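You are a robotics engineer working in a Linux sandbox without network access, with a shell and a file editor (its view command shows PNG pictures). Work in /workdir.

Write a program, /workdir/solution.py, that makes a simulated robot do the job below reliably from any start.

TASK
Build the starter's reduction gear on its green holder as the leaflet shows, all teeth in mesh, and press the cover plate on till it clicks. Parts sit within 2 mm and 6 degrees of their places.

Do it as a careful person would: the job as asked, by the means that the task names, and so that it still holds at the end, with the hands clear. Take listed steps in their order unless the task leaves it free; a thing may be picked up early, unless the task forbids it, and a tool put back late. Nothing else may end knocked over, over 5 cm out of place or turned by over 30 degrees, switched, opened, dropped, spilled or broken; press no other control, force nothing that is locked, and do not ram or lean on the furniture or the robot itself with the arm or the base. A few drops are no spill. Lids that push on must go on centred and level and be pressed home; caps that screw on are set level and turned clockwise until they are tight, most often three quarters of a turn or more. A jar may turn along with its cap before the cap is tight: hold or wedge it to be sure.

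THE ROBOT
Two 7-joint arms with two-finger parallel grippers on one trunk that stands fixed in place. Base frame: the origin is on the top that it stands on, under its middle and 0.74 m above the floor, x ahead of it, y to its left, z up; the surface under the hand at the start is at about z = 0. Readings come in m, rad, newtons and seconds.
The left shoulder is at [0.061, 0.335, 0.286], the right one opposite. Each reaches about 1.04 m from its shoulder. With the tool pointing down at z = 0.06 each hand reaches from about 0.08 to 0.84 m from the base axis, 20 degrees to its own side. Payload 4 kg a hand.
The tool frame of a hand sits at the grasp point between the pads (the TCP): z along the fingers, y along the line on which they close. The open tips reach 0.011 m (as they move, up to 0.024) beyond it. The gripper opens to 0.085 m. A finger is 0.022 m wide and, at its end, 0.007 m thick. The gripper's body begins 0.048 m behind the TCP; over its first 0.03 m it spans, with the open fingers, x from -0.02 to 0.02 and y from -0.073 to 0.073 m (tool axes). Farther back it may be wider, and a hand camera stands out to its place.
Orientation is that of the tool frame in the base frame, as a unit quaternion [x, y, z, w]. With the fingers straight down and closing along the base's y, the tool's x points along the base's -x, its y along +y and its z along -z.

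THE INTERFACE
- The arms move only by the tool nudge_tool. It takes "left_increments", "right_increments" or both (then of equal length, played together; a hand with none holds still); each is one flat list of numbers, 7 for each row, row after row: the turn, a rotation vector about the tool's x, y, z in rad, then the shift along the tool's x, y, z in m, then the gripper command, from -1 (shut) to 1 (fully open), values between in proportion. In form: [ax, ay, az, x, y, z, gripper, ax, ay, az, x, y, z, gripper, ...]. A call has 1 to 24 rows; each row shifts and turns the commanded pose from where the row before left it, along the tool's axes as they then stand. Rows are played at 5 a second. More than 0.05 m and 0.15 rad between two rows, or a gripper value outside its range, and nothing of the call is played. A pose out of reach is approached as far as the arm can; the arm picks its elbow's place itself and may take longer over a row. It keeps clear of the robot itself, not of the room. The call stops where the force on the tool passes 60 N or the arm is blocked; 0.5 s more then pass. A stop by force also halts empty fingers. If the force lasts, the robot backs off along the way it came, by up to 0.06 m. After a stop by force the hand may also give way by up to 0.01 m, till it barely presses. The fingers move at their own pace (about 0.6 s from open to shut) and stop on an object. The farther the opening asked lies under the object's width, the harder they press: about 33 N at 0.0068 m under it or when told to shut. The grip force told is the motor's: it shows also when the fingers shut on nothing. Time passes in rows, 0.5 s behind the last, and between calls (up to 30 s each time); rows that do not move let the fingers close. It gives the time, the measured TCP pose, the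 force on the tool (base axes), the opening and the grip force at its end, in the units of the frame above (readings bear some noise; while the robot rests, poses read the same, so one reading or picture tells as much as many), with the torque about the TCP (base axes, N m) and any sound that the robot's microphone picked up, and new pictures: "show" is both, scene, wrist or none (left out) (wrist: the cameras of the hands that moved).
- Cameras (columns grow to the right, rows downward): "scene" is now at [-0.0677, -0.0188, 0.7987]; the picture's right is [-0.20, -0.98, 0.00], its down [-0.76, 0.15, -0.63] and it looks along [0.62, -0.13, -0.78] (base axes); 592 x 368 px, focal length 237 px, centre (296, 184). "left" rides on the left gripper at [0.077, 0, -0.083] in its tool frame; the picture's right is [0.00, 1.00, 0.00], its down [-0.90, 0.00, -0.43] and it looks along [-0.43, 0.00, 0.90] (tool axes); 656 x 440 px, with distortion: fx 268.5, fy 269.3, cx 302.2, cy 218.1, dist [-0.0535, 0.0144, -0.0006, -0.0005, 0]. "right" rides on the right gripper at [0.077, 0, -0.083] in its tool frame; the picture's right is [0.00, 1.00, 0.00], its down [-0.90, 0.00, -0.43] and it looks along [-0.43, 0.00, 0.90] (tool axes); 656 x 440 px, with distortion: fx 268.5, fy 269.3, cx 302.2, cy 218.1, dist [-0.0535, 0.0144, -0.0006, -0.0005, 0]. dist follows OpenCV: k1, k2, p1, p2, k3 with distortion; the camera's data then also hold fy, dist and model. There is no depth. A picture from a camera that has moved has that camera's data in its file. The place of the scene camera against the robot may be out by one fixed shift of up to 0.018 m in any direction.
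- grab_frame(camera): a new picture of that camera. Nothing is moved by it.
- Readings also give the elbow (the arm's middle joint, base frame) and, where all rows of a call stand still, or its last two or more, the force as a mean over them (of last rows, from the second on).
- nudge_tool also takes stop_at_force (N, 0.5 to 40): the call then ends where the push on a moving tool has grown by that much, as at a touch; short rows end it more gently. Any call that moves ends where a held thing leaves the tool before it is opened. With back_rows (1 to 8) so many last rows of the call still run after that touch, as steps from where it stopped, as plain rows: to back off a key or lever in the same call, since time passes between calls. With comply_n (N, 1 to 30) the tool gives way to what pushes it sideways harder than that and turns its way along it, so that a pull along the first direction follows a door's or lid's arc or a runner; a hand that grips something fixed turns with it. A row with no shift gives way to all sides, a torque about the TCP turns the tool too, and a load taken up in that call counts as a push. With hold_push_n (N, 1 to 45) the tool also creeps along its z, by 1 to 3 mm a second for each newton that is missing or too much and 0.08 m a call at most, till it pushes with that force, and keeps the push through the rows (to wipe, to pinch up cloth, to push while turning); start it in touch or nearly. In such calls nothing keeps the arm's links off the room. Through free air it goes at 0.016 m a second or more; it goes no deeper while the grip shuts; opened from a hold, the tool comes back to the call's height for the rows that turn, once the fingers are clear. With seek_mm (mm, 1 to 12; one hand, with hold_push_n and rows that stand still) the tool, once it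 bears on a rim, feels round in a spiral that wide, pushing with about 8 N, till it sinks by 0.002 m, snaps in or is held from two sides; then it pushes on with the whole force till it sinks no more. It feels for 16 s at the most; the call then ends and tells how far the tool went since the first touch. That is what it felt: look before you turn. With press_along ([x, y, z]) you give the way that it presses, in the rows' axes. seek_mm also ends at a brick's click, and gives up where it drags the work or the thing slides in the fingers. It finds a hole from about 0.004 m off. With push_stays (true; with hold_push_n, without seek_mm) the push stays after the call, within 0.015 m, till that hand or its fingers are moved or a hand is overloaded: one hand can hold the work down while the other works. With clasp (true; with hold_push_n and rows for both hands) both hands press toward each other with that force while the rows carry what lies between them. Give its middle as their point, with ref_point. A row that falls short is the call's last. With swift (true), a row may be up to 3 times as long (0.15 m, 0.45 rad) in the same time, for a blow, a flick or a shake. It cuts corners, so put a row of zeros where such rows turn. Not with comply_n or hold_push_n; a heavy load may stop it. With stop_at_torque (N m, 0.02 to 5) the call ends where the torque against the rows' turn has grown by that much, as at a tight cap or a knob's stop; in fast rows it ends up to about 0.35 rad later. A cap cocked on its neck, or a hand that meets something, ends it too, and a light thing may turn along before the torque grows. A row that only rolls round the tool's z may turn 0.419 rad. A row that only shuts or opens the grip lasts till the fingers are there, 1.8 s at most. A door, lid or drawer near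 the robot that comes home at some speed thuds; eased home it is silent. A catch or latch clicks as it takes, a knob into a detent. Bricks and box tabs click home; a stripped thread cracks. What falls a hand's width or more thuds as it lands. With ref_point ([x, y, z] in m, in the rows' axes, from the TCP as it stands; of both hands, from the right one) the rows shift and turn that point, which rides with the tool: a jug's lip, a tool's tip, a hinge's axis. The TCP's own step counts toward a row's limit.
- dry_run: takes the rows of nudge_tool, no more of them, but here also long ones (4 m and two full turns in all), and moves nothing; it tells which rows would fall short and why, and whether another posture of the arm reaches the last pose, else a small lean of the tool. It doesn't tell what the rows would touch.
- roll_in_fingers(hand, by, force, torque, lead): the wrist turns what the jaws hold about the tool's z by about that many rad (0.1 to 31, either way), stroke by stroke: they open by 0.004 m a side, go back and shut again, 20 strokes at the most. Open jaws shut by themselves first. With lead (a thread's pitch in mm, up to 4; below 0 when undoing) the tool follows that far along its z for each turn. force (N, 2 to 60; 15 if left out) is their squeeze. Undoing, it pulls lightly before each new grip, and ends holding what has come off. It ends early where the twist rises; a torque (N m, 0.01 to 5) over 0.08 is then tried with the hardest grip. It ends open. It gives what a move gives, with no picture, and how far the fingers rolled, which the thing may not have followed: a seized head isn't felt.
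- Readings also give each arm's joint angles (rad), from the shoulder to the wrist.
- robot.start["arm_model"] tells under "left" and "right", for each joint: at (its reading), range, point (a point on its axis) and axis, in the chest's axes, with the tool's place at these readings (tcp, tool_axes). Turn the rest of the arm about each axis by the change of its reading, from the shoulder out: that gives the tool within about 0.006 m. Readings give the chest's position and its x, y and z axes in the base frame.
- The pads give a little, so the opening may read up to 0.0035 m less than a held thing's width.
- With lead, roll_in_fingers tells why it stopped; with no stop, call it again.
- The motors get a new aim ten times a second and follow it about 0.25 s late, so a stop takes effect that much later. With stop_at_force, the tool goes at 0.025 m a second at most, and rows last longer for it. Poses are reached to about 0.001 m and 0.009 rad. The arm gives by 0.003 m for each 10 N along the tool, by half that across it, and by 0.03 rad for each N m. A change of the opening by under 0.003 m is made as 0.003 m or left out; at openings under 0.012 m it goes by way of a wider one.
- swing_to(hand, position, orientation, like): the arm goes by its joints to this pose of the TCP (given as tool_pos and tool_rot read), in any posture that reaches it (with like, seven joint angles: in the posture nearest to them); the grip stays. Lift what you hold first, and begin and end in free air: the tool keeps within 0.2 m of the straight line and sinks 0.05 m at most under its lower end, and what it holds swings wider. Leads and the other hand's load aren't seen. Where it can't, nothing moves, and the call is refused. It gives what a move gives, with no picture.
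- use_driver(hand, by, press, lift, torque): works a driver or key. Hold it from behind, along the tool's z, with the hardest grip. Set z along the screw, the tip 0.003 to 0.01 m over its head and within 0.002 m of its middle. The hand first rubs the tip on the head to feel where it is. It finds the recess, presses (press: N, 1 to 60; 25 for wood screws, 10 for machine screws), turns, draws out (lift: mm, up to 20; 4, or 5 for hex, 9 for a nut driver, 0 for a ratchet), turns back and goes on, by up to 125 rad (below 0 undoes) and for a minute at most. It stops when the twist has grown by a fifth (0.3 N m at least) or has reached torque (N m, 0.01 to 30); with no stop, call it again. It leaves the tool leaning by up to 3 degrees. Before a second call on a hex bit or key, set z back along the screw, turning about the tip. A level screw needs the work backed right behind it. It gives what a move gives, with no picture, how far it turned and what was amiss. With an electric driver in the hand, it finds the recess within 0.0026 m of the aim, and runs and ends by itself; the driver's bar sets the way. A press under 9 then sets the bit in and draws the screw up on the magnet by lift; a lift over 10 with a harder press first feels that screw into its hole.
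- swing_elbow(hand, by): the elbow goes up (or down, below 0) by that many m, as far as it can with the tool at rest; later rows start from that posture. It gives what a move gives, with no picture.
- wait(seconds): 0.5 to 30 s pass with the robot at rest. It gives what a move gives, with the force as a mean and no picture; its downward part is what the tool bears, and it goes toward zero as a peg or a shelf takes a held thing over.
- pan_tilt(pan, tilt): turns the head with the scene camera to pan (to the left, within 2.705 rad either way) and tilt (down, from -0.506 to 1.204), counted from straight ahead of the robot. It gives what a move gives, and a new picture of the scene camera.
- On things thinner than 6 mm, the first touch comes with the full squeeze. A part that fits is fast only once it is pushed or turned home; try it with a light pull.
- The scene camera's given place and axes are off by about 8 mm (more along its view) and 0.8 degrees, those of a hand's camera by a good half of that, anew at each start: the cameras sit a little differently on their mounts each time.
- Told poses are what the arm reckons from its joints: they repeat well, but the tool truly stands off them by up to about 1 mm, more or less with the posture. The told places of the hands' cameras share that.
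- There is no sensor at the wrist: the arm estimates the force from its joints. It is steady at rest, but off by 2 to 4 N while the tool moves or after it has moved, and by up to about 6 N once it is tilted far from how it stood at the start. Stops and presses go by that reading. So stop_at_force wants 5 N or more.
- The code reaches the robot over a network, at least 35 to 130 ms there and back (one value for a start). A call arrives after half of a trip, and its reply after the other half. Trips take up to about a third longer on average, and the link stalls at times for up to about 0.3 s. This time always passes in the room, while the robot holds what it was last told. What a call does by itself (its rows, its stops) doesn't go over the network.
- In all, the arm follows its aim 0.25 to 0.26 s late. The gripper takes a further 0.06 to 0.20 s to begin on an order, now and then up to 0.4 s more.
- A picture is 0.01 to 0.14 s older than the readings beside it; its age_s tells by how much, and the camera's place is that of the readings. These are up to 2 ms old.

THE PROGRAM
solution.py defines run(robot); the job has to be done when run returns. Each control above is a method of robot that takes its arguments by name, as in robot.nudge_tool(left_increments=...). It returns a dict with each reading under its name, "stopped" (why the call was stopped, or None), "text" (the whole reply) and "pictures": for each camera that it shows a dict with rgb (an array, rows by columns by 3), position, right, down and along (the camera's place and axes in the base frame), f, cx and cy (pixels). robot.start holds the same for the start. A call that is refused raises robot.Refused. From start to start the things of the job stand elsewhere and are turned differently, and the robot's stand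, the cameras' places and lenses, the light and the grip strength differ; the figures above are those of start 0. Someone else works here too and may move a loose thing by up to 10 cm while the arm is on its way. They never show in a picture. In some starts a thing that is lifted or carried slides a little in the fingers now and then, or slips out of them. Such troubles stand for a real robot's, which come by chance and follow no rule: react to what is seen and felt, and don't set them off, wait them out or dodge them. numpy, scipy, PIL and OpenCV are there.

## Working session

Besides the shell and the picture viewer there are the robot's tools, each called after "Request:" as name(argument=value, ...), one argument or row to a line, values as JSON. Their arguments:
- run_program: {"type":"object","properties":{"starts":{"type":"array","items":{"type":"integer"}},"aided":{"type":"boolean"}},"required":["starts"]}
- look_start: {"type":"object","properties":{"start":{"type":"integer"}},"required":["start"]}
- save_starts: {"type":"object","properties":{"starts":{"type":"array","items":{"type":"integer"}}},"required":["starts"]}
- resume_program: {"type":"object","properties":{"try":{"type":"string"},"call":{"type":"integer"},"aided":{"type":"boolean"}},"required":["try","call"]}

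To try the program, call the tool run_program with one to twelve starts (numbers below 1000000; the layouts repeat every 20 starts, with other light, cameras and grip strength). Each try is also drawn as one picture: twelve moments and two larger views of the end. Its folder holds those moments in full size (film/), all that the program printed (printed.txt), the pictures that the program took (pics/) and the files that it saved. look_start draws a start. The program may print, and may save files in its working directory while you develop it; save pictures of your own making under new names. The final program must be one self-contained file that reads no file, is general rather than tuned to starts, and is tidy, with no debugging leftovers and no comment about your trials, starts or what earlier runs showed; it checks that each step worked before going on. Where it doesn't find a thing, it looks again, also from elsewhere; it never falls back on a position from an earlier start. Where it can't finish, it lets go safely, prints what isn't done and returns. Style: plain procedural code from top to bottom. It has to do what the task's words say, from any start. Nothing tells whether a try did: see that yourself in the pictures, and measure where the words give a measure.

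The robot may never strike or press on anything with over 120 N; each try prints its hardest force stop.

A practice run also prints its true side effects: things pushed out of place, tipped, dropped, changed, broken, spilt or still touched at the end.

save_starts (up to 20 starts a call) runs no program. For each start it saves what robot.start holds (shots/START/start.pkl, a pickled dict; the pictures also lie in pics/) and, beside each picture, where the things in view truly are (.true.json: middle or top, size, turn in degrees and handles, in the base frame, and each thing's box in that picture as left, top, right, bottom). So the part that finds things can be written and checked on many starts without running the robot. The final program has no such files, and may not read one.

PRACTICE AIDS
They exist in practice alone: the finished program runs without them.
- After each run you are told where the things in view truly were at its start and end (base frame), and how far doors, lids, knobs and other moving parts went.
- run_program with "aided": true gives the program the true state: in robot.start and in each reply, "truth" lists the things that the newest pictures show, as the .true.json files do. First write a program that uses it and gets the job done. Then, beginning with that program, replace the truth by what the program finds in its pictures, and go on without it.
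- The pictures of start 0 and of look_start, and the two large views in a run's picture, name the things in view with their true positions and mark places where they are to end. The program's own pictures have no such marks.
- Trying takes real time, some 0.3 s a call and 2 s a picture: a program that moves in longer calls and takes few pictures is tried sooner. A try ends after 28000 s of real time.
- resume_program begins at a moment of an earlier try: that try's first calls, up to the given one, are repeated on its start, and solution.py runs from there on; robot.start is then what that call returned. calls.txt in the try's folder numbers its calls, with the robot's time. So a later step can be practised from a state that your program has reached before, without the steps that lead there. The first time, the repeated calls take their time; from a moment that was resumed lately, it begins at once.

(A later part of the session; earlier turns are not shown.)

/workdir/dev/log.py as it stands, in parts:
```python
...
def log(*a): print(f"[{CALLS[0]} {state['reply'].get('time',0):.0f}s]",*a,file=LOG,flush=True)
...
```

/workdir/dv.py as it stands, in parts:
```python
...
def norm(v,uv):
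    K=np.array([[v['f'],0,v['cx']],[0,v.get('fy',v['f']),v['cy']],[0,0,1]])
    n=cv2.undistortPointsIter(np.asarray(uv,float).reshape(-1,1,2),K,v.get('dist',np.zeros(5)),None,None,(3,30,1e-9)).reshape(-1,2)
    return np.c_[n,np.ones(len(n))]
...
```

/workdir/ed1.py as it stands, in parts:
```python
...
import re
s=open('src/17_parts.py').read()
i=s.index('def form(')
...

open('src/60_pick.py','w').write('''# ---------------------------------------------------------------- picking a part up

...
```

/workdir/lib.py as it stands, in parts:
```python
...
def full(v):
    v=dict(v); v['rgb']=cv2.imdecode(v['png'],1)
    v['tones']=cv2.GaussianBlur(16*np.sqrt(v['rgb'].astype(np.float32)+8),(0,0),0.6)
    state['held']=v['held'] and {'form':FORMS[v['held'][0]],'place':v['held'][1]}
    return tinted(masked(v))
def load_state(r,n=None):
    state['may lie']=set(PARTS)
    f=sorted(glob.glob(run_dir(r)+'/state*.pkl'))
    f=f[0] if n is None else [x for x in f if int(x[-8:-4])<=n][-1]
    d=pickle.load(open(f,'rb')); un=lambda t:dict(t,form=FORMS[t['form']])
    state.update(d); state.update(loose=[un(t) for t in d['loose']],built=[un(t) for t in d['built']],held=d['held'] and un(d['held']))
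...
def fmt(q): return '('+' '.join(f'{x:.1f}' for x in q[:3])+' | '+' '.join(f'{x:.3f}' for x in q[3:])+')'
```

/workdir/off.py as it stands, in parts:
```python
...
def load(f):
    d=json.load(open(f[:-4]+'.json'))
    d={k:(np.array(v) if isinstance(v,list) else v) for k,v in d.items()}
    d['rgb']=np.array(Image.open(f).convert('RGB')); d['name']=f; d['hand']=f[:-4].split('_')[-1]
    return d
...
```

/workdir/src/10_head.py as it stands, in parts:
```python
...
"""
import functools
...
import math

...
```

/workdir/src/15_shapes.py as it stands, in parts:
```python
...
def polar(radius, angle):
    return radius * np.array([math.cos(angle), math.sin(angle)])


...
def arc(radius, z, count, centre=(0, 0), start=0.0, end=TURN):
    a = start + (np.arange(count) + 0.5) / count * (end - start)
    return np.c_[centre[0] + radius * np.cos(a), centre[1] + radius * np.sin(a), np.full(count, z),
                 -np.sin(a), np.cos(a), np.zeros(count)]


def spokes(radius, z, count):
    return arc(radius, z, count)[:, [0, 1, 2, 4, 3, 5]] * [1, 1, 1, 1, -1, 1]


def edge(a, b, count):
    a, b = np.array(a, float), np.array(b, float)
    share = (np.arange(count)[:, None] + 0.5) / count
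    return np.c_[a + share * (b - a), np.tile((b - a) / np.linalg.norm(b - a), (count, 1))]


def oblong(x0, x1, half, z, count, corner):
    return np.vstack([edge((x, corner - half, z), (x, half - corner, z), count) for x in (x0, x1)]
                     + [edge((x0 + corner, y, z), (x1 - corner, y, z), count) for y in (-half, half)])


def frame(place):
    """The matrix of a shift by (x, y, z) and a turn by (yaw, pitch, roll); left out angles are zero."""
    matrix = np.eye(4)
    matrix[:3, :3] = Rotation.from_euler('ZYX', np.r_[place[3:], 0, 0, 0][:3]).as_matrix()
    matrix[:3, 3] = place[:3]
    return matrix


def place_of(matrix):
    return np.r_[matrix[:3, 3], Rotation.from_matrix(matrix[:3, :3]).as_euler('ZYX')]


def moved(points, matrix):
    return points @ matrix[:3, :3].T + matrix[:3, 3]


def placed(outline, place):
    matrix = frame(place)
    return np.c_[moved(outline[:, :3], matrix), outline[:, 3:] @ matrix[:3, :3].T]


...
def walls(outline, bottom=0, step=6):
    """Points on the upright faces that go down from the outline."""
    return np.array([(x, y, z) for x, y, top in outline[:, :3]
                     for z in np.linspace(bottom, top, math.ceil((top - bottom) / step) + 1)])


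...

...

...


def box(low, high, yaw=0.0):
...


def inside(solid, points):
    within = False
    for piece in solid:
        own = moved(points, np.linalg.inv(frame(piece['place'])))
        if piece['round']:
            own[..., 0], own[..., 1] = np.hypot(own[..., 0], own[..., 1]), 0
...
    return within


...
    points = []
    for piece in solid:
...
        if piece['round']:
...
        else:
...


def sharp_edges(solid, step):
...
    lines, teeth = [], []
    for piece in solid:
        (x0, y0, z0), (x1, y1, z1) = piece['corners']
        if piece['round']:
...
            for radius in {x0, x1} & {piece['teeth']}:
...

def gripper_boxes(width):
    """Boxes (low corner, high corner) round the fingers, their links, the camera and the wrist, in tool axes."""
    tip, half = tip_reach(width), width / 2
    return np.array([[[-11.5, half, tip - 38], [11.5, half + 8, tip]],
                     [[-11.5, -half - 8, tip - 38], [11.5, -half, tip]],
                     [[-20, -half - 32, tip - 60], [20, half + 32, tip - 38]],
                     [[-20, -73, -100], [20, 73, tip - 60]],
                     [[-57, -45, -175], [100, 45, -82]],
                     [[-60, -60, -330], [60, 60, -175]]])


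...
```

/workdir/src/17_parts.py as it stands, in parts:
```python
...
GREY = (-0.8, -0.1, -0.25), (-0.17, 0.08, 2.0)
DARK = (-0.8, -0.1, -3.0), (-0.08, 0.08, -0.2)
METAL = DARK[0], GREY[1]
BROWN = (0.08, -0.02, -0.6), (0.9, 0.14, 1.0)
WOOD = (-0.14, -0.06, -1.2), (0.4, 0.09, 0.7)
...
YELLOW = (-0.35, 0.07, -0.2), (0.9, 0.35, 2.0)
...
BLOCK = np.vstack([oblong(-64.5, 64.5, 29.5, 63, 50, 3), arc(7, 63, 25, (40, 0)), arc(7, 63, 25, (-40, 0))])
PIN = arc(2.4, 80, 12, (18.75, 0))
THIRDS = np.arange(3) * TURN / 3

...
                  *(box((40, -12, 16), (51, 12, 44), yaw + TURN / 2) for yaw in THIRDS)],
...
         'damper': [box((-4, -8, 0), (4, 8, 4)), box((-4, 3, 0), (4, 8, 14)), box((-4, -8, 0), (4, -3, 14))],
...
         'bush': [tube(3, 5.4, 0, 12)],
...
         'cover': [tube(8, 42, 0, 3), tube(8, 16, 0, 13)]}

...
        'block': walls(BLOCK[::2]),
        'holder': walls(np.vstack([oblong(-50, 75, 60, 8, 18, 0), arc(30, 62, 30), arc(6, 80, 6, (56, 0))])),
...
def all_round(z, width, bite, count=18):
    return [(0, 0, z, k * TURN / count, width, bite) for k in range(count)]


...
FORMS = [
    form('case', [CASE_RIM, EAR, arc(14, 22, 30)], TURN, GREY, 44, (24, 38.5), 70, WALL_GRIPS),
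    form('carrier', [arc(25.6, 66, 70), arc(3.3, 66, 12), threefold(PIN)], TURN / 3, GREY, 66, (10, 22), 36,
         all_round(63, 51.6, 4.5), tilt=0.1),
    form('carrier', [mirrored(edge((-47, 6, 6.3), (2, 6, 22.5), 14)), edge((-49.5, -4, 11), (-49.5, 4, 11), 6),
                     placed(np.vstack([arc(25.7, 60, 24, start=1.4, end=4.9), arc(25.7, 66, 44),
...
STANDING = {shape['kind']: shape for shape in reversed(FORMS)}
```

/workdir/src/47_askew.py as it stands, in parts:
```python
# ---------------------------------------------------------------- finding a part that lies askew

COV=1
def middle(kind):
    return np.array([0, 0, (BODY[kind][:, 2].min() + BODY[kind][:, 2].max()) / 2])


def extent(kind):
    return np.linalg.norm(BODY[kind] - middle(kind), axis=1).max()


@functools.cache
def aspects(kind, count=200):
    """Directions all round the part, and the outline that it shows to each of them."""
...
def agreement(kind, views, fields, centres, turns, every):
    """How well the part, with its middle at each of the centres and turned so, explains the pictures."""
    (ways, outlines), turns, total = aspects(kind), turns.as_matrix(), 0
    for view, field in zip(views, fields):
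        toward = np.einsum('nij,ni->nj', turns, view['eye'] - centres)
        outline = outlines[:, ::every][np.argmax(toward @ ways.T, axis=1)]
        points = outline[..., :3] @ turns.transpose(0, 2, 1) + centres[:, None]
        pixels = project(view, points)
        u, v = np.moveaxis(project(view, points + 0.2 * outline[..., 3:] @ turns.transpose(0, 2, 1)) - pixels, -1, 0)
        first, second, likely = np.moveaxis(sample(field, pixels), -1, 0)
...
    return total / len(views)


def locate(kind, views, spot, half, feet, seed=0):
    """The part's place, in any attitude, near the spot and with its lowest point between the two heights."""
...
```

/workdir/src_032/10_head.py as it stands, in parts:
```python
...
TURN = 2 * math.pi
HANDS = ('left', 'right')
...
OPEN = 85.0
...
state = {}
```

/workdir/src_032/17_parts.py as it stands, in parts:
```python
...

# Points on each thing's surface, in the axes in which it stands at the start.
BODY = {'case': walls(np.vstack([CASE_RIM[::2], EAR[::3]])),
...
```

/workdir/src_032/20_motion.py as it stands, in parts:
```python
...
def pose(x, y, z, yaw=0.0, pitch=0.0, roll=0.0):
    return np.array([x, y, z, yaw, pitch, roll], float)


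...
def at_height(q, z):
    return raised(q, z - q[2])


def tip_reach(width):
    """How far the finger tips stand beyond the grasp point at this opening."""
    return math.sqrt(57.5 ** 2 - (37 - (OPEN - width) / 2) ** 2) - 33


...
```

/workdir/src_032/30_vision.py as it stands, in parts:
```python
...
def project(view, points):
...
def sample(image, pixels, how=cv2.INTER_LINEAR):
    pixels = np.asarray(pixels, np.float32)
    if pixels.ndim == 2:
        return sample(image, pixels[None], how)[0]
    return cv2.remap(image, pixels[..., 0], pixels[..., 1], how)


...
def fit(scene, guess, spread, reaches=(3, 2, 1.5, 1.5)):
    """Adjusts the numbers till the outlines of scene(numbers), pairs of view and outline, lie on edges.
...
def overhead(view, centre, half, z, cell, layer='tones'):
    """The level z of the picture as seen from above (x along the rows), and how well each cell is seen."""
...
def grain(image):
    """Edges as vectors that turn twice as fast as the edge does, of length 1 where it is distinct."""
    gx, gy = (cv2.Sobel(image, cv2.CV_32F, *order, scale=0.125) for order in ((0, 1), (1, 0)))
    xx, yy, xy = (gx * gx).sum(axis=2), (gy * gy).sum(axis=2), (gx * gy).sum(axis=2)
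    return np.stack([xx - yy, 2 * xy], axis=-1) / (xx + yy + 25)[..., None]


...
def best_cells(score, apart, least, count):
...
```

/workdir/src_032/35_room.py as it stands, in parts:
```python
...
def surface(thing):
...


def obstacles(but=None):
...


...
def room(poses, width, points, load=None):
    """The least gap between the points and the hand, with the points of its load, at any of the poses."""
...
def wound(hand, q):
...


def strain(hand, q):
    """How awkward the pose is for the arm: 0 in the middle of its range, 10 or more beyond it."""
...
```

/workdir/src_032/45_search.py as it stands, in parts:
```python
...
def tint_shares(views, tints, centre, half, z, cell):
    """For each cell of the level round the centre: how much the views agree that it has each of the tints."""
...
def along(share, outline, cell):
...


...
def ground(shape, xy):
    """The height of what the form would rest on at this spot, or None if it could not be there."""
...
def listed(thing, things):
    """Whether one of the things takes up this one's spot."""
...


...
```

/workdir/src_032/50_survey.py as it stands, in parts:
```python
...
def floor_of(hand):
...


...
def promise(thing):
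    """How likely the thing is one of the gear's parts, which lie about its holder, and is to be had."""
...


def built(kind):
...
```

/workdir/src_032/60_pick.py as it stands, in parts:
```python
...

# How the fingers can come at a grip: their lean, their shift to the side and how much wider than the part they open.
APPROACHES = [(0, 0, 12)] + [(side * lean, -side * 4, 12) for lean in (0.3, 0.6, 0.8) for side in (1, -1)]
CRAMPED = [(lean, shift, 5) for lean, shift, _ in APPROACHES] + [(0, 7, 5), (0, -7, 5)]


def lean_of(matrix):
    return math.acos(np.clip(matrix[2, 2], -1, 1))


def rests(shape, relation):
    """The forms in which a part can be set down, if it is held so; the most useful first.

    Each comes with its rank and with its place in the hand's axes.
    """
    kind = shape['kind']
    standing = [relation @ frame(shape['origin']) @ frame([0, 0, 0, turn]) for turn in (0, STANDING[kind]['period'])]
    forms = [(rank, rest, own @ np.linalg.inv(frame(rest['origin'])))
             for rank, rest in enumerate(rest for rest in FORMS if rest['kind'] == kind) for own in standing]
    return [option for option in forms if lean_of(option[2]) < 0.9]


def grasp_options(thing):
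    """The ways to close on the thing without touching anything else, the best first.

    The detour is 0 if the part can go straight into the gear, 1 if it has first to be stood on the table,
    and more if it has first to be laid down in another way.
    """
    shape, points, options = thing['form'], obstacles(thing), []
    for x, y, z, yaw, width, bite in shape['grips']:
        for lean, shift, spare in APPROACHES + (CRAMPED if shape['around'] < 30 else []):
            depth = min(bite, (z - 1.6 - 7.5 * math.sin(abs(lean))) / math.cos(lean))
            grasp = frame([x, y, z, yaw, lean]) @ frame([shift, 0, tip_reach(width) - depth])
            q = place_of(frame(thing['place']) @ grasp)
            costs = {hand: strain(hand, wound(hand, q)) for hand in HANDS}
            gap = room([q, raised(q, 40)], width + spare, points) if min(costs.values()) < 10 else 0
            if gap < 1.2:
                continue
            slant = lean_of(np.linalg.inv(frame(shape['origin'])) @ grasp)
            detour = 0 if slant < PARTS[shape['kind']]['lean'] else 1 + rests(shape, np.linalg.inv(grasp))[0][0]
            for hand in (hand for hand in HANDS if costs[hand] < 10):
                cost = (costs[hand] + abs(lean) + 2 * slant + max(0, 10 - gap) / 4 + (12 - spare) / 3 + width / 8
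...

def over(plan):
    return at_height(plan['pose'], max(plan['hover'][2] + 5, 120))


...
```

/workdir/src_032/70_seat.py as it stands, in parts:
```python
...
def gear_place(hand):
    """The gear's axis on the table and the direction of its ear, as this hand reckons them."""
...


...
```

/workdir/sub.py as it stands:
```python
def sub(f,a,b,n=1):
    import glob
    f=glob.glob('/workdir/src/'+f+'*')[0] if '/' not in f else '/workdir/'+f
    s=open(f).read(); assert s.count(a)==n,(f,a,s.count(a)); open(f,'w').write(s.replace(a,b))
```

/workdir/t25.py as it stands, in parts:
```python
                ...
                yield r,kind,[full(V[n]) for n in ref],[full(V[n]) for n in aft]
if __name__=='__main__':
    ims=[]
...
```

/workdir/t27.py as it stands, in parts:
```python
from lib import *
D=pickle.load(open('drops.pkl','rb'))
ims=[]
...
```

```bash
cd /workdir && cat > ed2.py <<'E'
from sub import sub
# solids move to the shapes and the parts
s=open('src/47_askew.py').read()
open('src/47_askew.py','w').write('''# ---------------------------------------------------------------- finding a part that lies askew

def middle(kind):
    return np.array([0, 0, (BODY[kind][:, 2].min() + BODY[kind][:, 2].max()) / 2])


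def extent(kind):
    return np.linalg.norm(BODY[kind] - middle(kind), axis=1).max()


'''+s[s.index('@functools.cache'):])
sub('15','''def gripper_boxes(width):''','''# A solid is a list of tubes and boxes. A tube's corners are in (radius, nothing, height).

def tube(inner, outer, low, high, centre=(0, 0), teeth=None):
    return {'round': True, 'corners': np.array([[inner, -1, low], [outer, 1, high]]), 'place': (*centre, 0), 'teeth': teeth}


def box(low, high, yaw=0.0):
    return {'round': False, 'corners': np.array([low, high]), 'place': (0, 0, 0, yaw)}


def inside(solid, points):
    within = False
    for piece in solid:
        own = moved(points, np.linalg.inv(frame(piece['place'])))
        if piece['round']:
            own[..., 0], own[..., 1] = np.hypot(own[..., 0], own[..., 1]), 0
        within = within | ((own >= piece['corners'][0]) & (own <= piece['corners'][1])).all(axis=-1)
    return within


def filled(solid, step=6):
    """Points all through the solid."""
    points = []
    for piece in solid:
        xs, ys, zs = (np.linspace(a, b, math.ceil((b - a) / step) + 1) for a, b in piece['corners'].T)
        if piece['round']:
            own = np.vstack([arc(radius, z, math.ceil(1.4 * TURN * radius / step))[:, :3] for radius in xs for z in zs])
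        else:
            own = np.array([(x, y, z) for x in xs for y in ys for z in zs])
        points.append(moved(own, frame(piece['place'])))
    return np.vstack(points)


def sharp_edges(solid, step):
    """The outline of all the solid's edges, without the seams between its pieces, and of its teeth."""
    lines, teeth = [], []
    for piece in solid:
        (x0, y0, z0), (x1, y1, z1) = piece['corners']
        if piece['round']:
            own = [arc(radius, z, math.ceil(TURN * radius / step)) for radius in {x0, x1} - {piece['teeth']} for z in (z0, z1)]
            for radius in {x0, x1} & {piece['teeth']}:
                count, out = math.ceil(2.5 * radius / step), 1 if radius == x1 else -1
                teeth += [spokes(radius - 1.3 * out, z, count) for z in (z0, z1)]
                teeth += [edge((x, y, z0), (x, y, z1), 2) for x, y in arc(radius, 0, count)[:, :2]]
        else:
            corners = [np.array([x, y, z]) for x in (x0, x1) for y in (y0, y1) for z in (z0, z1)]
            own = [edge(a, b, math.ceil(max(b - a) / step)) for a, b in itertools.combinations(corners, 2)
                   if np.count_nonzero(b - a) == 1]
        lines.append(placed(np.vstack(own), piece['place']))
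    lines = np.vstack(lines)
    u = np.cross(lines[:, 3:], [0.3, 0.5, 0.8])
    v = np.cross(lines[:, 3:], u)
    buried = sum(inside(solid, lines[:, :3] + x * u + y * v) for x, y in arc(0.3, 0, 8)[:, :2])
    return np.vstack([lines[buried % 4 > 0], *teeth])


def gripper_boxes(width):''')
sub('10','import functools\n','import functools\nimport itertools\n')
s=open('src/17_parts.py').read()
a,b=s.index("# Points on each thing's surface"),s.index("        'block': walls(")
s=s[:a]+'''THIRDS = np.arange(3) * TURN / 3

# The parts, in the axes in which they stand at the start.
SOLID = {'case': [tube(35.4, 42, 16, 44), tube(7, 42, 16, 22), tube(11, 16, 0, 17), box((40, -9.5, 16), (64, 9.5, 22)),
                  *(box((40, -12, 16), (51, 12, 44), yaw + TURN / 2) for yaw in THIRDS)],
         'carrier': [tube(0, 6, 0, 61), tube(0, 26, 60, 66), *(tube(0, 3, 65, 80, polar(18.75, yaw)) for yaw in THIRDS)],
         'damper': [box((-4, -8, 0), (4, 8, 4)), box((-4, 3, 0), (4, 8, 14)), box((-4, -8, 0), (4, -3, 14))],
         'ring': [tube(28.9, 35, 0, 14, teeth=28.9), *(box((34, -3, 4), (46, 3, 14), yaw) for yaw in THIRDS)],
         'bush': [tube(3, 5.4, 0, 12)],
         'planet': [tube(5.4, 12.3, 0, 12, teeth=12.3)],
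         'sun': [tube(0, 3, 59, 64), tube(0, 8.8, 63, 76, teeth=8.8), tube(0, 6, 75, 101)],
         'cover': [tube(8, 42, 0, 3), tube(8, 16, 0, 13)]}

# Points on and in each thing.
BODY = {**{kind: filled(solid) for kind, solid in SOLID.items()},
'''+s[b:]
open('src/17_parts.py','w').write(s.replace("(18.75, 0))\n\nTHIRDS","(18.75, 0))\nTHIRDS"))
sub('47',"MW, np","0.5, np")
sub('47',"""        length = np.hypot(u, v) + 1e-6
        edges = np.sum((first * (u * u - v * v) - second * 2 * u * v) / length, axis=1) / length.sum(axis=1)
        total = total + edges + likely.mean(axis=1)
""","""        wanted = np.stack([u * u - v * v, -2 * u * v]) / (np.hypot(u, v) + 1e-6)
        wanted = (wanted - COV * wanted.mean(axis=2, keepdims=True)) / np.hypot(u, v).sum(axis=1, keepdims=True)
        total = total + np.sum(first * wanted[0] + second * wanted[1], axis=1) + likely.mean(axis=1)
""")
sub('47',"def middle(kind)","COV=1\ndef middle(kind)")
E
python ed2.py && cat > t29.py <<'E'
from lib import *
import lib
D=pickle.load(open('drops.pkl','rb'))
def likely(kind,v,ref,z=85):
    tint={'bush':BROWN,'cover':YELLOW}.get(kind,METAL)
    m=cv2.inRange(v['tints'],*tint).astype(np.float32)/255
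    if ref is not None:
        P=np.array([[a,b,z] for a in np.linspace(-45,45,5) for b in np.linspace(-45,45,5)])+np.r_[state['holder'][:2],0]
        H,_=cv2.findHomography(project(ref,P),project(v,P))
        old=cv2.warpPerspective(ref['tones'],H,v['clear'].shape[::-1])
        d=cv2.GaussianBlur(np.log(v['tones']+1)-np.log(old+1),(0,0),1.2)
        c=project(v,P[12:13])[0].astype(int); w=d[max(0,c[1]-60):c[1]+60,max(0,c[0]-60):c[0]+60].reshape(-1,3)
        d=np.linalg.norm(d-np.median(w,axis=0),axis=2)
        v['changed']=np.clip((d-0.06)/0.1,0,1)
        m=m*v['changed']
    m=cv2.dilate(cv2.GaussianBlur(m,(0,0),1),np.ones((5,5)))
    return dict(v,likely=(m*v['clear']).astype(np.float32))
def template(kind,v,place):
    W,O=aspects(kind); F=frame(place); c=moved(middle(kind),F)
    o=O[np.argmax(W@(F[:3,:3].T@(v['eye']-c)))].astype(float)+np.r_[middle(kind),0,0,0]
    return placed(o,place)
def polish(kind,V,place):
    c=moved(middle(kind),frame(place)); T=[template(kind,v,place)-np.r_[c,0,0,0] for v in V]; a=1.5/extent(kind)
    d,sure=fit(lambda d:[(v,placed(t,d)) for v,t in zip(V,T)],np.r_[c,0,0,0],[1,1,1.5,a,a,a],(2,1.5,1.5))
    return place_of(frame(d)@frame(-c)@frame(place)),sure
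def report(kind,place,t):
    F=frame(place); c=moved(middle(kind),F); tilt=math.degrees(math.acos(F[2,2]))
    if kind in('bush','planet'): tilt=min(tilt,180-tilt)
    if not t: return f'at {c} tilt {tilt:.0f}'
    return f"err {np.round(c-np.array(t['centre'])*1000-[0,0,floor_of('left')],1)} tilt {tilt:.0f}/{t['tilt']}"
if __name__=='__main__':
  mode=sys.argv[1]; lib.COV=float(sys.argv[2]); which=[int(a) for a in sys.argv[3:]] or range(len(D))
  ims=[]; out={}
  for i in which:
    d=D[i]; t=d['truth']
    load_state(d['run'],d['n']); kind=d['kind']
    ref,aft=[full(v) for v in d['ref']],[full(v) for v in d['aft']]
    V=[likely(kind,v,r if (mode=='all' or mode=='one' and k==0) else None) for k,(v,r) in enumerate(zip(aft,ref))]
    place,sure=locate(kind,V,state['holder'],48,(66,93)); p2,s2=polish(kind,V,place); out[i]=p2
    print(i,kind,'%.2f'%sure,report(kind,place,t),'| %.2f'%s2,report(kind,p2,t),flush=True)
  pickle.dump(out,open(f'located_{mode}.pkl','wb'))
E
(python t29.py all 1 > o1.txt & python t29.py none 1 > o2.txt; wait); cat o1.txt; cut -d'|' -f1 o2.txt | paste - <(cut -d'|' -f2 o2.txt | cut -c1-6)
```

```text
0 planet 1.10 err [ 0.6  0.1 -0.2] tilt 6/0 | 0.60 err [ 0.6 -0.5  0.7] tilt 4/0
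1 planet 1.07 err [ 0.7  0.2 -1.3] tilt 19/21 | 0.63 err [ 0.6  0.2 -1.2] tilt 20/21
2 planet 1.01 err [-0.1 -0.4 -0.6] tilt 11/16 | 0.56 err [-0.2 -0.4 -1. ] tilt 12/16
3 case 0.40 at [ 338.07 -140.37   70.62] tilt 50 | 0.22 at [ 338.09 -141.49   69.43] tilt 50
4 bush 1.04 err [-0.1  0.5 -1.3] tilt 4/0 | 0.74 err [-0.4  0.1 -1.1] tilt 1/0
5 bush 1.11 err [-0.7 -0.5 -0.4] tilt 86/90 | 0.77 err [-0.6 -0.8 -0.4] tilt 86/90
6 bush 1.27 err [ 0.4 -0.6 -0.9] tilt 5/0 | 0.82 err [ 0.1 -0.4 -1.1] tilt 2/0
7 damper 1.03 err [-0.6  0.  -1.7] tilt 101/90 | 0.63 err [-0.4 -0.4 -0.5] tilt 97/90
8 damper 1.13 err [ 0.3 -0.5  0.5] tilt 107/114 | 0.73 err [-0.1 -0.3 -0.3] tilt 110/114
9 damper 0.86 err [0.5 0.2 0.2] tilt 77/71 | 0.57 err [0.4 0.1 0.5] tilt 78/71
10 planet 1.03 err [ 1.2 -0.4 -0.2] tilt 52/47 | 0.65 err [ 1.2 -0.6 -0. ] tilt 51/47
11 planet 0.97 err [0.7 0.4 0. ] tilt 39/44 | 0.67 err [ 0.3 -0.1  0.5] tilt 46/44
12 bush 1.19 err [ 0.4 -0.3 -1.2] tilt 8/0 | 0.73 err [ 0.1  0.1 -0.9] tilt 3/0
13 bush 1.18 err [-0.5 -1.  -2.1] tilt 2/180 | 0.83 err [-0.2 -0.7 -1.2] tilt 1/180
14 damper 1.02 err [ 0.  -0.3 -0.4] tilt 57/52 | 0.57 err [-0.1 -0.2  0.4] tilt 60/52
15 damper 1.20 err [-0.6 -0.4 -1.4] tilt 91/90 | 0.65 err [-0.4 -0.3 -0.8] tilt 91/90
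16 carrier 0.30 at [286.4   19.45  73.12] tilt 135 | 0.24 at [286.48  19.54  72.88] tilt 134
17 carrier 0.27 at [299.22  75.45  89.65] tilt 166 | 0.29 at [299.2   75.38  89.78] tilt 166
18 cover 0.32 at [440.17   2.96  84.14] tilt 141 | 0.20 at [440.45   2.98  84.17] tilt 142
19 sun 0.98 err [ 0.7  0.7 -2.3] tilt 2/0 | 0.68 err [ 0.4  0.6 -1.7] tilt 2/0
20 ring 1.02 err [-3.3 -3.6 -0.9] tilt 0/0 | 0.56 err [-3.1 -4.  -0.2] tilt 0/0
21 planet 1.04 err [ 0.   0.  -0.8] tilt 15/20 | 0.62 err [-0.2 -0.1 -0.5] tilt 18/20
0 planet 1.13 err [  9. -50.   7.] tilt 81/0 	 0.47 
1 planet 1.15 err [  7.3 -28.6  -3. ] tilt 81/21 	 0.46 
2 planet 1.11 err [  9.  -13.9 -10. ] tilt 82/16 	 0.49 
3 case 0.36 at [ 330.96 -124.63   71.77] tilt 148 	 0.23 
4 bush 1.04 err [-0.2  0.8 -1.5] tilt 4/0 	 0.73 
5 bush 1.11 err [-0.7 -0.5 -0.6] tilt 86/90 	 0.76 
6 bush 1.27 err [ 0.3 -0.8 -0.8] tilt 7/0 	 0.80 
7 damper 1.11 err [-22.3  -8.4   5.4] tilt 148/90 	 0.50 
8 damper 1.15 err [ 0.1 -0.4  0. ] tilt 108/114 	 0.73 
9 damper 1.15 err [-24.9 -16.4  -8.2] tilt 158/71 	 0.67 
10 planet 1.08 err [ 36.5 -29.4  -1.1] tilt 82/47 	 0.52 
11 planet 1.08 err [ 25.9 -55.2   2.1] tilt 84/44 	 0.54 
12 bush 1.22 err [ 0.5 -0.5 -1.5] tilt 11/0 	 0.69 
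13 bush 1.25 err [ 26.1 -11.8  -2.7] tilt 11/180 	 0.71 
14 damper 1.17 err [-74.7  -2.2  -0.9] tilt 160/52 	 0.70 
15 damper 1.20 err [-0.7 -0.3 -1.2] tilt 91/90 	 0.64 
16 carrier 1.04 at [297.6   74.12  94.44] tilt 174 	 0.34 
17 carrier 1.06 at [297.55  73.42  93.6 ] tilt 175 	 0.36 
18 cover 0.34 at [438.65  -3.6   74.92] tilt 115 	 0.16 
19 sun 0.88 err [ 16.9  -9.3 -21.8] tilt 76/0 	 0.50 
20 ring 1.08 err [-3.2 -3.9 -0.9] tilt 2/0 	 0.58 
21 planet 1.20 err [ 17.2 -21.5  -3.9] tilt 85/20 	 0.50 
```

```bash
cd /workdir && cat > src/47_askew.py <<'E'
# ---------------------------------------------------------------- finding a part that lies askew

def middle(kind):
    return np.array([0, 0, (BODY[kind][:, 2].min() + BODY[kind][:, 2].max()) / 2])


def extent(kind):
    return np.linalg.norm(BODY[kind] - middle(kind), axis=1).max()


@functools.cache
def aspects(kind, count=200):
    """Directions all round the part, and the outline about its middle that it shows to each of them."""
    solid, step = SOLID[kind], extent(kind) / 14
    heights, bearings = np.linspace(-0.995, 0.995, count), 2.4 * np.arange(count)
    ways = np.array([(*polar(math.sqrt(1 - z * z), bearing), z) for z, bearing in zip(heights, bearings)])
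    edges, outlines = sharp_edges(solid, step), []
    for way, bearing in zip(ways, bearings):
        lines = [edges]
        for piece in (piece for piece in solid if piece['round']):
            (_, _, low), (radius, _, high) = piece['corners']
            lines += [placed(edge((*xy, low), (*xy, high), math.ceil((high - low) / step)), piece['place'])
                      for xy in (polar(radius, bearing + TURN / 4), polar(radius, bearing - TURN / 4))]
        lines = np.vstack(lines)
        lines = lines[~inside(solid, lines[:, None, :3] + np.arange(0.5, 28)[:, None] * step * way).any(axis=1)]
        outlines.append(lines[np.linspace(0, len(lines) - 1, 96).astype(int)])
    return ways, np.array(outlines) - np.r_[middle(kind), 0, 0, 0]


def outlines_in(view, kind, centres, turns, every=1):
    """What the part shows to the view with its middle at each of the centres, turned so: points and directions."""
    (ways, outlines), back = aspects(kind), turns.inv().as_matrix()
    outline = outlines[:, ::every][np.argmax(turns.inv().apply(view['eye'] - centres) @ ways.T, axis=1)]
    return outline[..., :3] @ back, outline[..., 3:] @ back


def agreement(kind, views, fields, centres, turns, every):
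    """For each of these places of the part: how well its edges follow the views' grain and keep to likely pixels."""
    total = 0
    for view, field in zip(views, fields):
        points, directions = outlines_in(view, kind, centres, turns, every)
        pixels = project(view, points + centres[:, None])
        u, v = np.moveaxis(project(view, points + centres[:, None] + 0.2 * directions) - pixels, -1, 0)
        first, second, likely = np.moveaxis(sample(field, pixels), -1, 0)
        length = np.hypot(u, v) + 1e-6
        edges = np.sum((first * (u * u - v * v) - second * 2 * u * v) / length, axis=1) / length.sum(axis=1)
        total = total + edges + 0.5 * likely.mean(axis=1)
    return total / len(views)


def marked(view, kind, before=None):
    """Marks the pixels that may show such a part: they have its tint, and have changed since the picture before."""
    tint = STANDING[kind]['tint']
    likely = cv2.inRange(view['tints'], *(METAL if tint in (GREY, DARK) else tint)) / np.float32(255)
    if before:
        level = moved(arc(45, 85, 12)[:, :3], frame(state['holder']))
        warp, _ = cv2.findHomography(project(before, level), project(view, level))
        old = cv2.warpPerspective(before['tones'], warp, likely.shape[::-1])
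        change = cv2.GaussianBlur(np.log((view['tones'] + 1) / (old + 1)), (0, 0), 1.2)
        change -= np.median(overhead(dict(view, change=change), state['holder'], 45, 85, 2, 'change')[0], axis=(0, 1))
        likely *= np.clip(10 * np.linalg.norm(change, axis=2) - 0.6, 0, 1)
    return dict(view, likely=cv2.dilate(cv2.GaussianBlur(likely, (0, 0), 1), np.ones((5, 5))) * view['clear'])


def locate(kind, views, spot, half, feet):
    """The part, in any attitude, that the marked views show best near the spot, its foot between the two heights.

    Many places are drawn by lot; the best of them are jolted about ever more finely, and weeded out.
    """
    random, size = np.random.default_rng(len(state['misses'])), extent(kind)
    turns = Rotation.from_quat(random.normal(size=(30000, 4)))
    below = ((BODY[kind][::7] - middle(kind)) @ turns.as_matrix()[:, 2].T).min(axis=0)
    centres = np.c_[spot[:2] + random.uniform(-half, half, (len(turns), 2)), random.uniform(*feet, len(turns)) - below]
    for slack, kept in zip(np.geomspace(size / 4, 0.25, 14), np.geomspace(1500, 12, 14).astype(int)):
        fields, every = [], 3 if kept > 100 else 1
        for view in views:
            blur = 0.8 * slack * view['f'] / np.linalg.norm(view['eye'] - centres[0])
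            field = np.dstack([grain(view['tones']) * (1 + blur / 2), view['clear']]) * view['likely'][..., None]
            fields.append(cv2.GaussianBlur(field, (0, 0), blur))
        best = np.argsort(-agreement(kind, views, fields, centres, turns, every))[:kept]
        tries = 2000 * every // kept
        jolts = random.normal(size=(kept * tries, 6)) * random.uniform(0.2, 1.2, (kept * tries, 1)) * slack
        jolts[::tries] = 0
        centres = centres[best.repeat(tries)] + jolts[:, :3]
        turns = Rotation.from_rotvec(jolts[:, 3:] * 1.3 / size) * turns[best.repeat(tries)]
        scores = agreement(kind, views, fields, centres, turns, every).reshape(kept, tries)
        best = scores.argmax(axis=1) + tries * np.arange(kept)
        centres, turns, scores = centres[best], turns[best], scores.max(axis=1)
    best = [np.argmax(scores)]
    outlines = [np.hstack([half[0] for half in outlines_in(view, kind, centres[best], turns[best])]) for view in views]
    place, sure = fit(lambda place: [(view, placed(outline, place)) for view, outline in zip(views, outlines)],
                      [*centres[best][0], 0, 0, 0], [1, 1, 1.5, *[1.5 / size] * 3], (2, 1.5, 1.5))
    own = frame(place) @ frame([0, 0, 0, *turns[best].as_euler('ZYX')[0]]) @ frame(-middle(kind))
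    return askew(kind, own, sure * min(1, scores.max()))


def askew(kind, own, sure):
    """The thing whose own axes lie so, in a form made for the occasion."""
    if kind in ('bush', 'planet') and own[2, 2] < 0:
        own = own @ frame([0, 0, 12, 0, 0, TURN / 2])
    place = pose(*moved(middle(kind), own)[:2], state['holder'][2])
    origin, grips = np.linalg.inv(frame(place)) @ own, []
    for points, way, width in PINCHES[kind]:
        points, way = moved(points, origin), origin[:3, :3] @ way
        top = np.average(points, axis=0, weights=np.exp(points[:, 2] / 1.5))
        grips += [(*top, math.atan2(-x, y), width, bite, math.asin(z)) for x, y, z in (way, -way) if abs(z) < 0.55
                  for bite in ((3, 5) if extent(kind) < 20 else (4, 8))]
    return {'form': {'kind': kind, 'grips': grips, 'origin': place_of(origin)}, 'place': place, 'sure': sure}


def strangers(kind, views, centre, half):
    """Spots round the centre where something that is not listed has about the tint and the size of such a part."""
    size, shape = extent(kind), STANDING[kind]
    (share, wood), points = tint_shares(views, [FORMS[-1]['tint'] if kind == 'cover' else BROWN if kind == 'bush' else METAL, WOOD],
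                                        centre, half, size / 3, 2.5)
    score = cv2.GaussianBlur(share, (0, 0), size / 6) * np.minimum(2 * along(wood, arc(size + 10, 0, 90), 2.5), 1)
    things = [{'form': shape, 'place': points[cell], 'sure': 0.6 + score[cell] / 2}
              for cell in best_cells(score, round(size / 4), 0.2, 40)]
    things = [thing for thing in things if ground(shape, thing['place']) is not None and not listed(thing, state['loose'])
              and np.linalg.norm(thing['place'][:2]) > 60 and promise(thing) > 0.3]
    return [thing['place'] for thing in sorted(things, key=promise, reverse=True)[:3]]


E
cat > ed3.py <<'E'
from sub import sub
sub('17',"""def all_round(z, width, bite, count=18):
    return [(0, 0, z, k * TURN / count, width, bite) for k in range(count)]""","""def all_round(z, width, bite, count=18):
    return [(0, 0, z, k * TURN / count, width, bite, 0) for k in range(count)]""")
sub('17',"(x, 0, z, yaw, width, bite) for yaw","(x, 0, z, yaw, width, bite, 0) for yaw",2)
sub('17',"side * TURN / 4, 8.0, 11)","side * TURN / 4, 8.0, 11, 0)")
sub('17',"""grips: (x, y, z, yaw, width, bite), where and how wide the fingers take it and how
    far their tips reach beyond;""","""grips: (x, y, z, yaw, width, bite, roll), where and how wide the fingers take it and how
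    far their tips reach beyond;""")
sub('17',"""STANDING = {shape['kind']: shape for shape in reversed(FORMS)}
""","""STANDING = {shape['kind']: shape for shape in reversed(FORMS)}


def across(width, low, high, radius=0):
    return [(edge((*polar(radius, yaw), low), (*polar(radius, yaw), high), 12)[:, :3], (*polar(1, yaw), 0), width)
            for yaw in np.arange(0, TURN if radius else TURN / 2, TURN / 24)]


def flats(width, way, outline):
    return [(outline[:, :3], way, width)]


# Where a part can be taken in any attitude: points half way between the pads, the line of closing, and the width.
PINCHES = {'case': across(32, 0, 12) + across(8, 34, 44, 37.8),
           'carrier': across(11.7, 25, 45) + across(51.6, 60, 66),
           'damper': flats(8.2, (1, 0, 0), placed(oblong(-7, 7, 8, 0, 6, 0), [0, 0, 7, 0, TURN / 4]))
           + flats(16.2, (0, 1, 0), placed(oblong(-4, 4, 7, 0, 6, 0), [0, 0, 7, 0, 0, TURN / 4]))
           + flats(14.2, (0, 0, 1), oblong(-4, 4, 8, 7, 6, 0)),
           'ring': across(70.3, 0, 14) + across(6.3, 0, 14, 32) + flats(14, (0, 0, 1), arc(34, 7, 36)),
           'bush': across(11, 0, 12) + flats(12, (0, 0, 1), arc(5.5, 6, 24)),
           'planet': across(24.3, 0, 12) + flats(12, (0, 0, 1), arc(12, 6, 24)),
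           'sun': across(11.7, 82, 98),
           'cover': across(32, 4, 13) + across(84, 0, 3)}
""")
# the parts in the gear follow the carrier
sub('35',"""    things = [surface(thing) for thing in state['loose'] + state['built'] if thing is not but]""",
"""    things = [surface(thing) for thing in state['loose'] + built_things() if thing is not but]""")
sub('50',"""    return sum(thing['form']['kind'] == kind for thing in state['built'])""","""    return state['built'].count(kind)""")
sub('70','''def homes(hand, kind):
    """The places, all alike, in which the next part of this kind is at home."""
    *axis, floor, ear = gear_place(hand)
    pocket, pin = (first + built(kind) * TURN / 3 for first in (ear + TURN / 2, state['pin']))''',
'''def homes(hand, kind, number=None):
    """The places, all alike, in which the part of this kind and number, or else the next one, is at home."""
    *axis, floor, ear = gear_place(hand)
    number = built(kind) if number is None else number
    pocket, pin = (first + number * TURN / 3 for first in (ear + TURN / 2, state['pin']))''')
sub('70',""".get(kind, ((0, 0), 0, 18))""",""".get(kind, ((0, 0), pin, 18))""")
sub('70','''def see_gear(hand):''','''def built_things():
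    return [{'form': STANDING[kind], 'place': homes(state['at work'], kind, number)[0]}
            for kind in PARTS for number in range(built(kind))]


def see_gear(hand):''')
E
python ed3.py && python - <<'E'
from sub import sub
s=open('src/60_pick.py').read()
a,b=s.index("# How the fingers can come"),s.index("def over(plan)")
s=s[:a]+'''# How the fingers can come at a grip: their lean, their shift to the side and how much wider than the part they open.
APPROACHES = [(0, 0, 12)] + [(side * lean, -side * 4, 12) for lean in (0.3, 0.6, 0.8) for side in (1, -1)]
CRAMPED = [(lean, shift, 5) for lean, shift, _ in APPROACHES] + [(0, 7, 5), (0, -7, 5)]
EDGEWAYS = [(side * lean, -side * 7, 4) for lean in (0.3, 0.6) for side in (1, -1)] + [(0, 4, 4), (0, -4, 4)]
SLANTING = [(1.0, -4, 12), (-1.0, 4, 12)]


def lean_of(matrix):
    return math.acos(np.clip(matrix[2, 2], -1, 1))


def is_askew(shape):
    return 'outline' not in shape


def rests(shape, relation):
    """The forms in which a part can be set down, if it is held so; the most useful first.

    Each comes with its rank and with its place in the hand's axes. A part that was taken up askew is
    only turned as far upright as the hand can lean, and finds its rest by itself.
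    """
    kind, own = shape['kind'], relation @ frame(shape['origin'])
    if is_askew(shape):
        slant, bearing = lean_of(own), math.atan2(own[1, 2], own[0, 2])
        return [(max(0, slant - lean) * extent(kind) / 15, None, frame([*moved(middle(kind), own), bearing, min(slant, lean)]))
                for lean in (1.05, 0.9, 0.7, 0.4, 0)]
    forms = [(rank, rest, own @ frame([0, 0, 0, turn]) @ np.linalg.inv(frame(rest['origin'])))
             for rank, rest in enumerate(rest for rest in FORMS if rest['kind'] == kind) for turn in (0, STANDING[kind]['period'])]
    return [option for option in forms if lean_of(option[2]) < 0.9]


def grasp_options(thing):
    """The ways to close on the thing without touching anything else, the best first.

    The detour is 0 if the part can go straight into the gear, 1 if it has first to be stood on the table,
    and more if it has first to be laid down in another way.
    """
    shape, kind, options = thing['form'], thing['form']['kind'], []
    points, small = obstacles(thing), extent(kind) < 25
    approaches = APPROACHES + CRAMPED * small + (EDGEWAYS if small else SLANTING) * is_askew(shape)
    for (x, y, z, yaw, width, bite, roll), (lean, shift, spare) in itertools.product(shape['grips'], approaches):
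        depth, opened = min(bite, (z - 1.6 - 7.5 * math.sin(abs(lean))) / math.cos(lean)), min(width + spare, OPEN)
        grip = frame([x, y, z, yaw, 0, roll])
        grasp = grip @ frame([0, 0, 0, 0, lean]) @ frame([shift, 0, tip_reach(width) - depth])
        q, back = place_of(frame(thing['place']) @ grasp), pose(*(frame(thing['place']) @ grip)[:3, 2])
        costs = {hand: strain(hand, wound(hand, q)) for hand in HANDS}
        gap = room([q, q + 40 * back], opened, points) if min(costs.values()) < 10 else 0
        if gap < (0.5 if is_askew(shape) else 1.2) or is_askew(shape) and fouls(q, back, width, opened, surface(thing)):
            continue
        slant = lean_of(np.linalg.inv(frame(shape['origin'])) @ grasp)
        detour = 1 if is_askew(shape) else 0 if slant < PARTS[kind]['lean'] else 1 + rests(shape, np.linalg.inv(grasp))[0][0]
        for hand in (hand for hand in HANDS if costs[hand] < 10):
            cost = (costs[hand] + abs(lean) + 3 * abs(roll) + (2 if small else 5) * slant + max(0, 10 - gap) / 4 + 1 / gap
                    + (12 - spare) / 3 + width / 8 - depth / 2 + 0.7 * (hand != state['at work'])
                    + 0.1 * abs(wound(hand, q)[3] - state['aim'][hand][3]))
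            options.append({'detour': detour, 'cost': cost, 'hand': hand, 'pose': wound(hand, q), 'width': width,
                            'open': opened, 'hover': wound(hand, q) + (max(depth, 2) + 14) * back})
    return sorted(options, key=lambda plan: (plan['detour'], plan['cost']))


def fouls(q, back, width, opened, points):
    """Whether the hand meets other places of the part, as it comes in from the back or as it closes."""
    return min(room([q], width + 2, points), room([q + way * back for way in (0, 10, 25)], opened, points)) < 0.1


'''+s[b:]
open('src/60_pick.py','w').write(s)
sub('60',"return at_height(plan['pose'], max(plan['hover'][2] + 5, 120))","return at_height(plan['hover'], max(plan['hover'][2] + 5, 120))")
E
sed -i 's/^    state.update(d); state.update(loose=\[un(t) for t in d\[.loose.\]\],built=.*/    state.update(d); state.update(loose=[un(t) for t in d["loose"]],built=[t if isinstance(t,str) else FORMS[t["form"]]["kind"] for t in d["built"]],held=d["held"] and un(d["held"]))/' lib.py
cat > t30.py <<'E'
from lib import *
D=pickle.load(open('drops.pkl','rb'))
try: L=pickle.load(open('located.pkl','rb'))
except: L={}
for i in [int(a) for a in sys.argv[1:]] or range(len(D)):
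    d=D[i]; t=d['truth']; kind=d['kind']
    load_state(d['run'],d['n']); state['loose']=[]; state.setdefault('misses',[])
    if i not in L:
        V=[marked(full(v),kind,full(r)) for v,r in zip(d['aft'],d['ref'])]
        th=locate(kind,V,state['holder'],48,(66,93)); L[i]=(frame(th['place'])@frame(th['form']['origin']),th['sure'])
    own,sure=L[i]; c=moved(middle(kind),own)
    if not t: print(i,kind,'none %.2f'%sure); continue
    th=askew(kind,own,sure); t0=time.time(); O=grasp_options(th)
    s=f"{i} {kind} {sure:.2f} err {np.round(c-np.array(t['centre'])*1000-[0,0,floor_of('left')],1)} tilt {math.degrees(lean_of(own)):.0f}/{t['tilt']} r {np.hypot(*(c-state['holder'][:3])[:2]):.0f} z {c[2]:.0f} grips {len(th['form']['grips'])} opts {len(O)} {time.time()-t0:.1f}s"
    if O:
        p=O[0]; s+=f" {fmt(p['pose']-np.r_[c,0,0,0])} w {p['width']} o {p['open']} depth {np.linalg.norm((p['hover']-p['pose'])[:3])-14:.1f} gap {room([p['pose']],p['open'],obstacles()):.1f}"
    print(s,flush=True)
pickle.dump(L,open('located.pkl','wb'))
E
rm -f located.pkl; python t30.py
```

```text
Traceback (most recent call last):
  File "/workdir/t30.py", line 13, in <module>
    th=askew(kind,own,sure); t0=time.time(); O=grasp_options(th)
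                                               ~~~~~~~~~~~~~^^^^
  File "/workdir/src/60_pick.py", line 42, in grasp_options
    approaches = APPROACHES + CRAMPED * small + (EDGEWAYS if small else SLANTING) * is_askew(shape)
                              ~~~~~~~~^~~~~~~
TypeError: can't multiply sequence by non-int of type 'numpy.bool'
```

```bash
cd /workdir && python - <<'E'
from sub import sub
sub('47',"return np.linalg.norm(BODY[kind] - middle(kind), axis=1).max()","return float(np.linalg.norm(BODY[kind] - middle(kind), axis=1).max())")
E
python t30.py
```

```text
0 planet 0.62 err [ 0.6 -0.5  0.7] tilt 4/0 r 17 z 83 grips 48 opts 0 4.7s
1 planet 0.63 err [ 0.3  0.5 -1.3] tilt 21/21 r 19 z 91 grips 48 opts 237 6.3s (-1.9 -1.1 23.1 | 1.357 -0.000 -0.070) w 24.3 o 36.3 depth 5.0 gap 0.8
2 planet 0.54 err [ 0.  -0.4 -0.8] tilt 14/16 r 30 z 100 grips 48 opts 1892 5.5s (-1.3 -0.3 23.4 | 4.019 0.000 0.036) w 24.3 o 36.3 depth 5.0 gap 8.7
3 case none 0.10
4 bush 0.76 err [-0.3  0.2 -1. ] tilt 2/0 r 44 z 96 grips 48 opts 1968 5.0s (-0.1 0.1 23.9 | -2.975 0.000 0.004) w 11 o 23 depth 5.0 gap 4.8
5 bush 0.77 err [-0.6 -0.8 -0.4] tilt 86/90 r 16 z 81 grips 24 opts 0 2.3s
6 bush 0.79 err [ 0.1 -0.5 -1.1] tilt 2/0 r 20 z 81 grips 48 opts 0 4.5s
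7 damper 0.64 err [-0.5 -0.1 -1. ] tilt 90/90 r 26 z 80 grips 8 opts 0 0.7s
8 damper 0.72 err [-0.1 -0.3 -0.3] tilt 110/114 r 25 z 85 grips 8 opts 18 0.9s (11.6 -4.8 22.0 | 2.049 -0.000 0.354) w 14.2 o 19.2 depth 5.0 gap 1.8
9 damper 0.33 err [  5.1  -7.  -15.4] tilt 109/71 r 18 z 79 grips 8 opts 89 1.0s (-0.3 -9.5 27.8 | 3.931 0.587 -0.233) w 8.2 o 20.2 depth 3.0 gap 0.6
10 planet 0.66 err [ 1.3 -0.6  0.2] tilt 50/47 r 16 z 90 grips 24 opts 0 2.4s
11 planet 0.62 err [ 0.4 -0.1  0.5] tilt 46/44 r 16 z 89 grips 24 opts 0 2.4s
12 bush 0.65 err [ 0.4 -0.7 -0.9] tilt 12/0 r 11 z 81 grips 48 opts 44 6.4s (-1.6 4.6 23.8 | -1.091 0.000 -0.029) w 11 o 15 depth 5.0 gap 1.0
13 bush 0.79 err [-0.3 -0.6 -1.2] tilt 1/180 r 19 z 81 grips 48 opts 0 5.7s
14 damper 0.57 err [-0.1 -0.2  0.3] tilt 60/52 r 29 z 85 grips 8 opts 0 1.1s
15 damper 0.64 err [-0.4 -0.2 -0.8] tilt 91/90 r 16 z 83 grips 8 opts 20 0.9s (4.3 -3.1 27.8 | -3.908 -0.600 0.029) w 14.2 o 18.2 depth 5.0 gap 1.0
16 carrier none 0.07
17 carrier none 0.05
18 cover none 0.07
19 sun 0.67 err [ 0.4 -0.1 -1.8] tilt 0/0 r 10 z 107 grips 48 opts 1960 6.3s (-0.1 -0.2 32.9 | 3.063 0.000 -0.005) w 11.7 o 23.7 depth 8.0 gap 25.0
20 ring 0.55 err [-3.2 -4.  -0.3] tilt 0/0 r 16 z 97 grips 144 opts 268 7.6s (2.0 33.1 24.4 | 3.330 -0.600 0.005) w 6.3 o 18.3 depth 4.0 gap 4.7
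21 planet 0.64 err [-0.  -0.2 -0.2] tilt 17/20 r 19 z 92 grips 48 opts 132 4.8s (1.3 -0.1 25.3 | 3.120 0.000 -0.004) w 24.3 o 36.3 depth 3.0 gap 2.9
```

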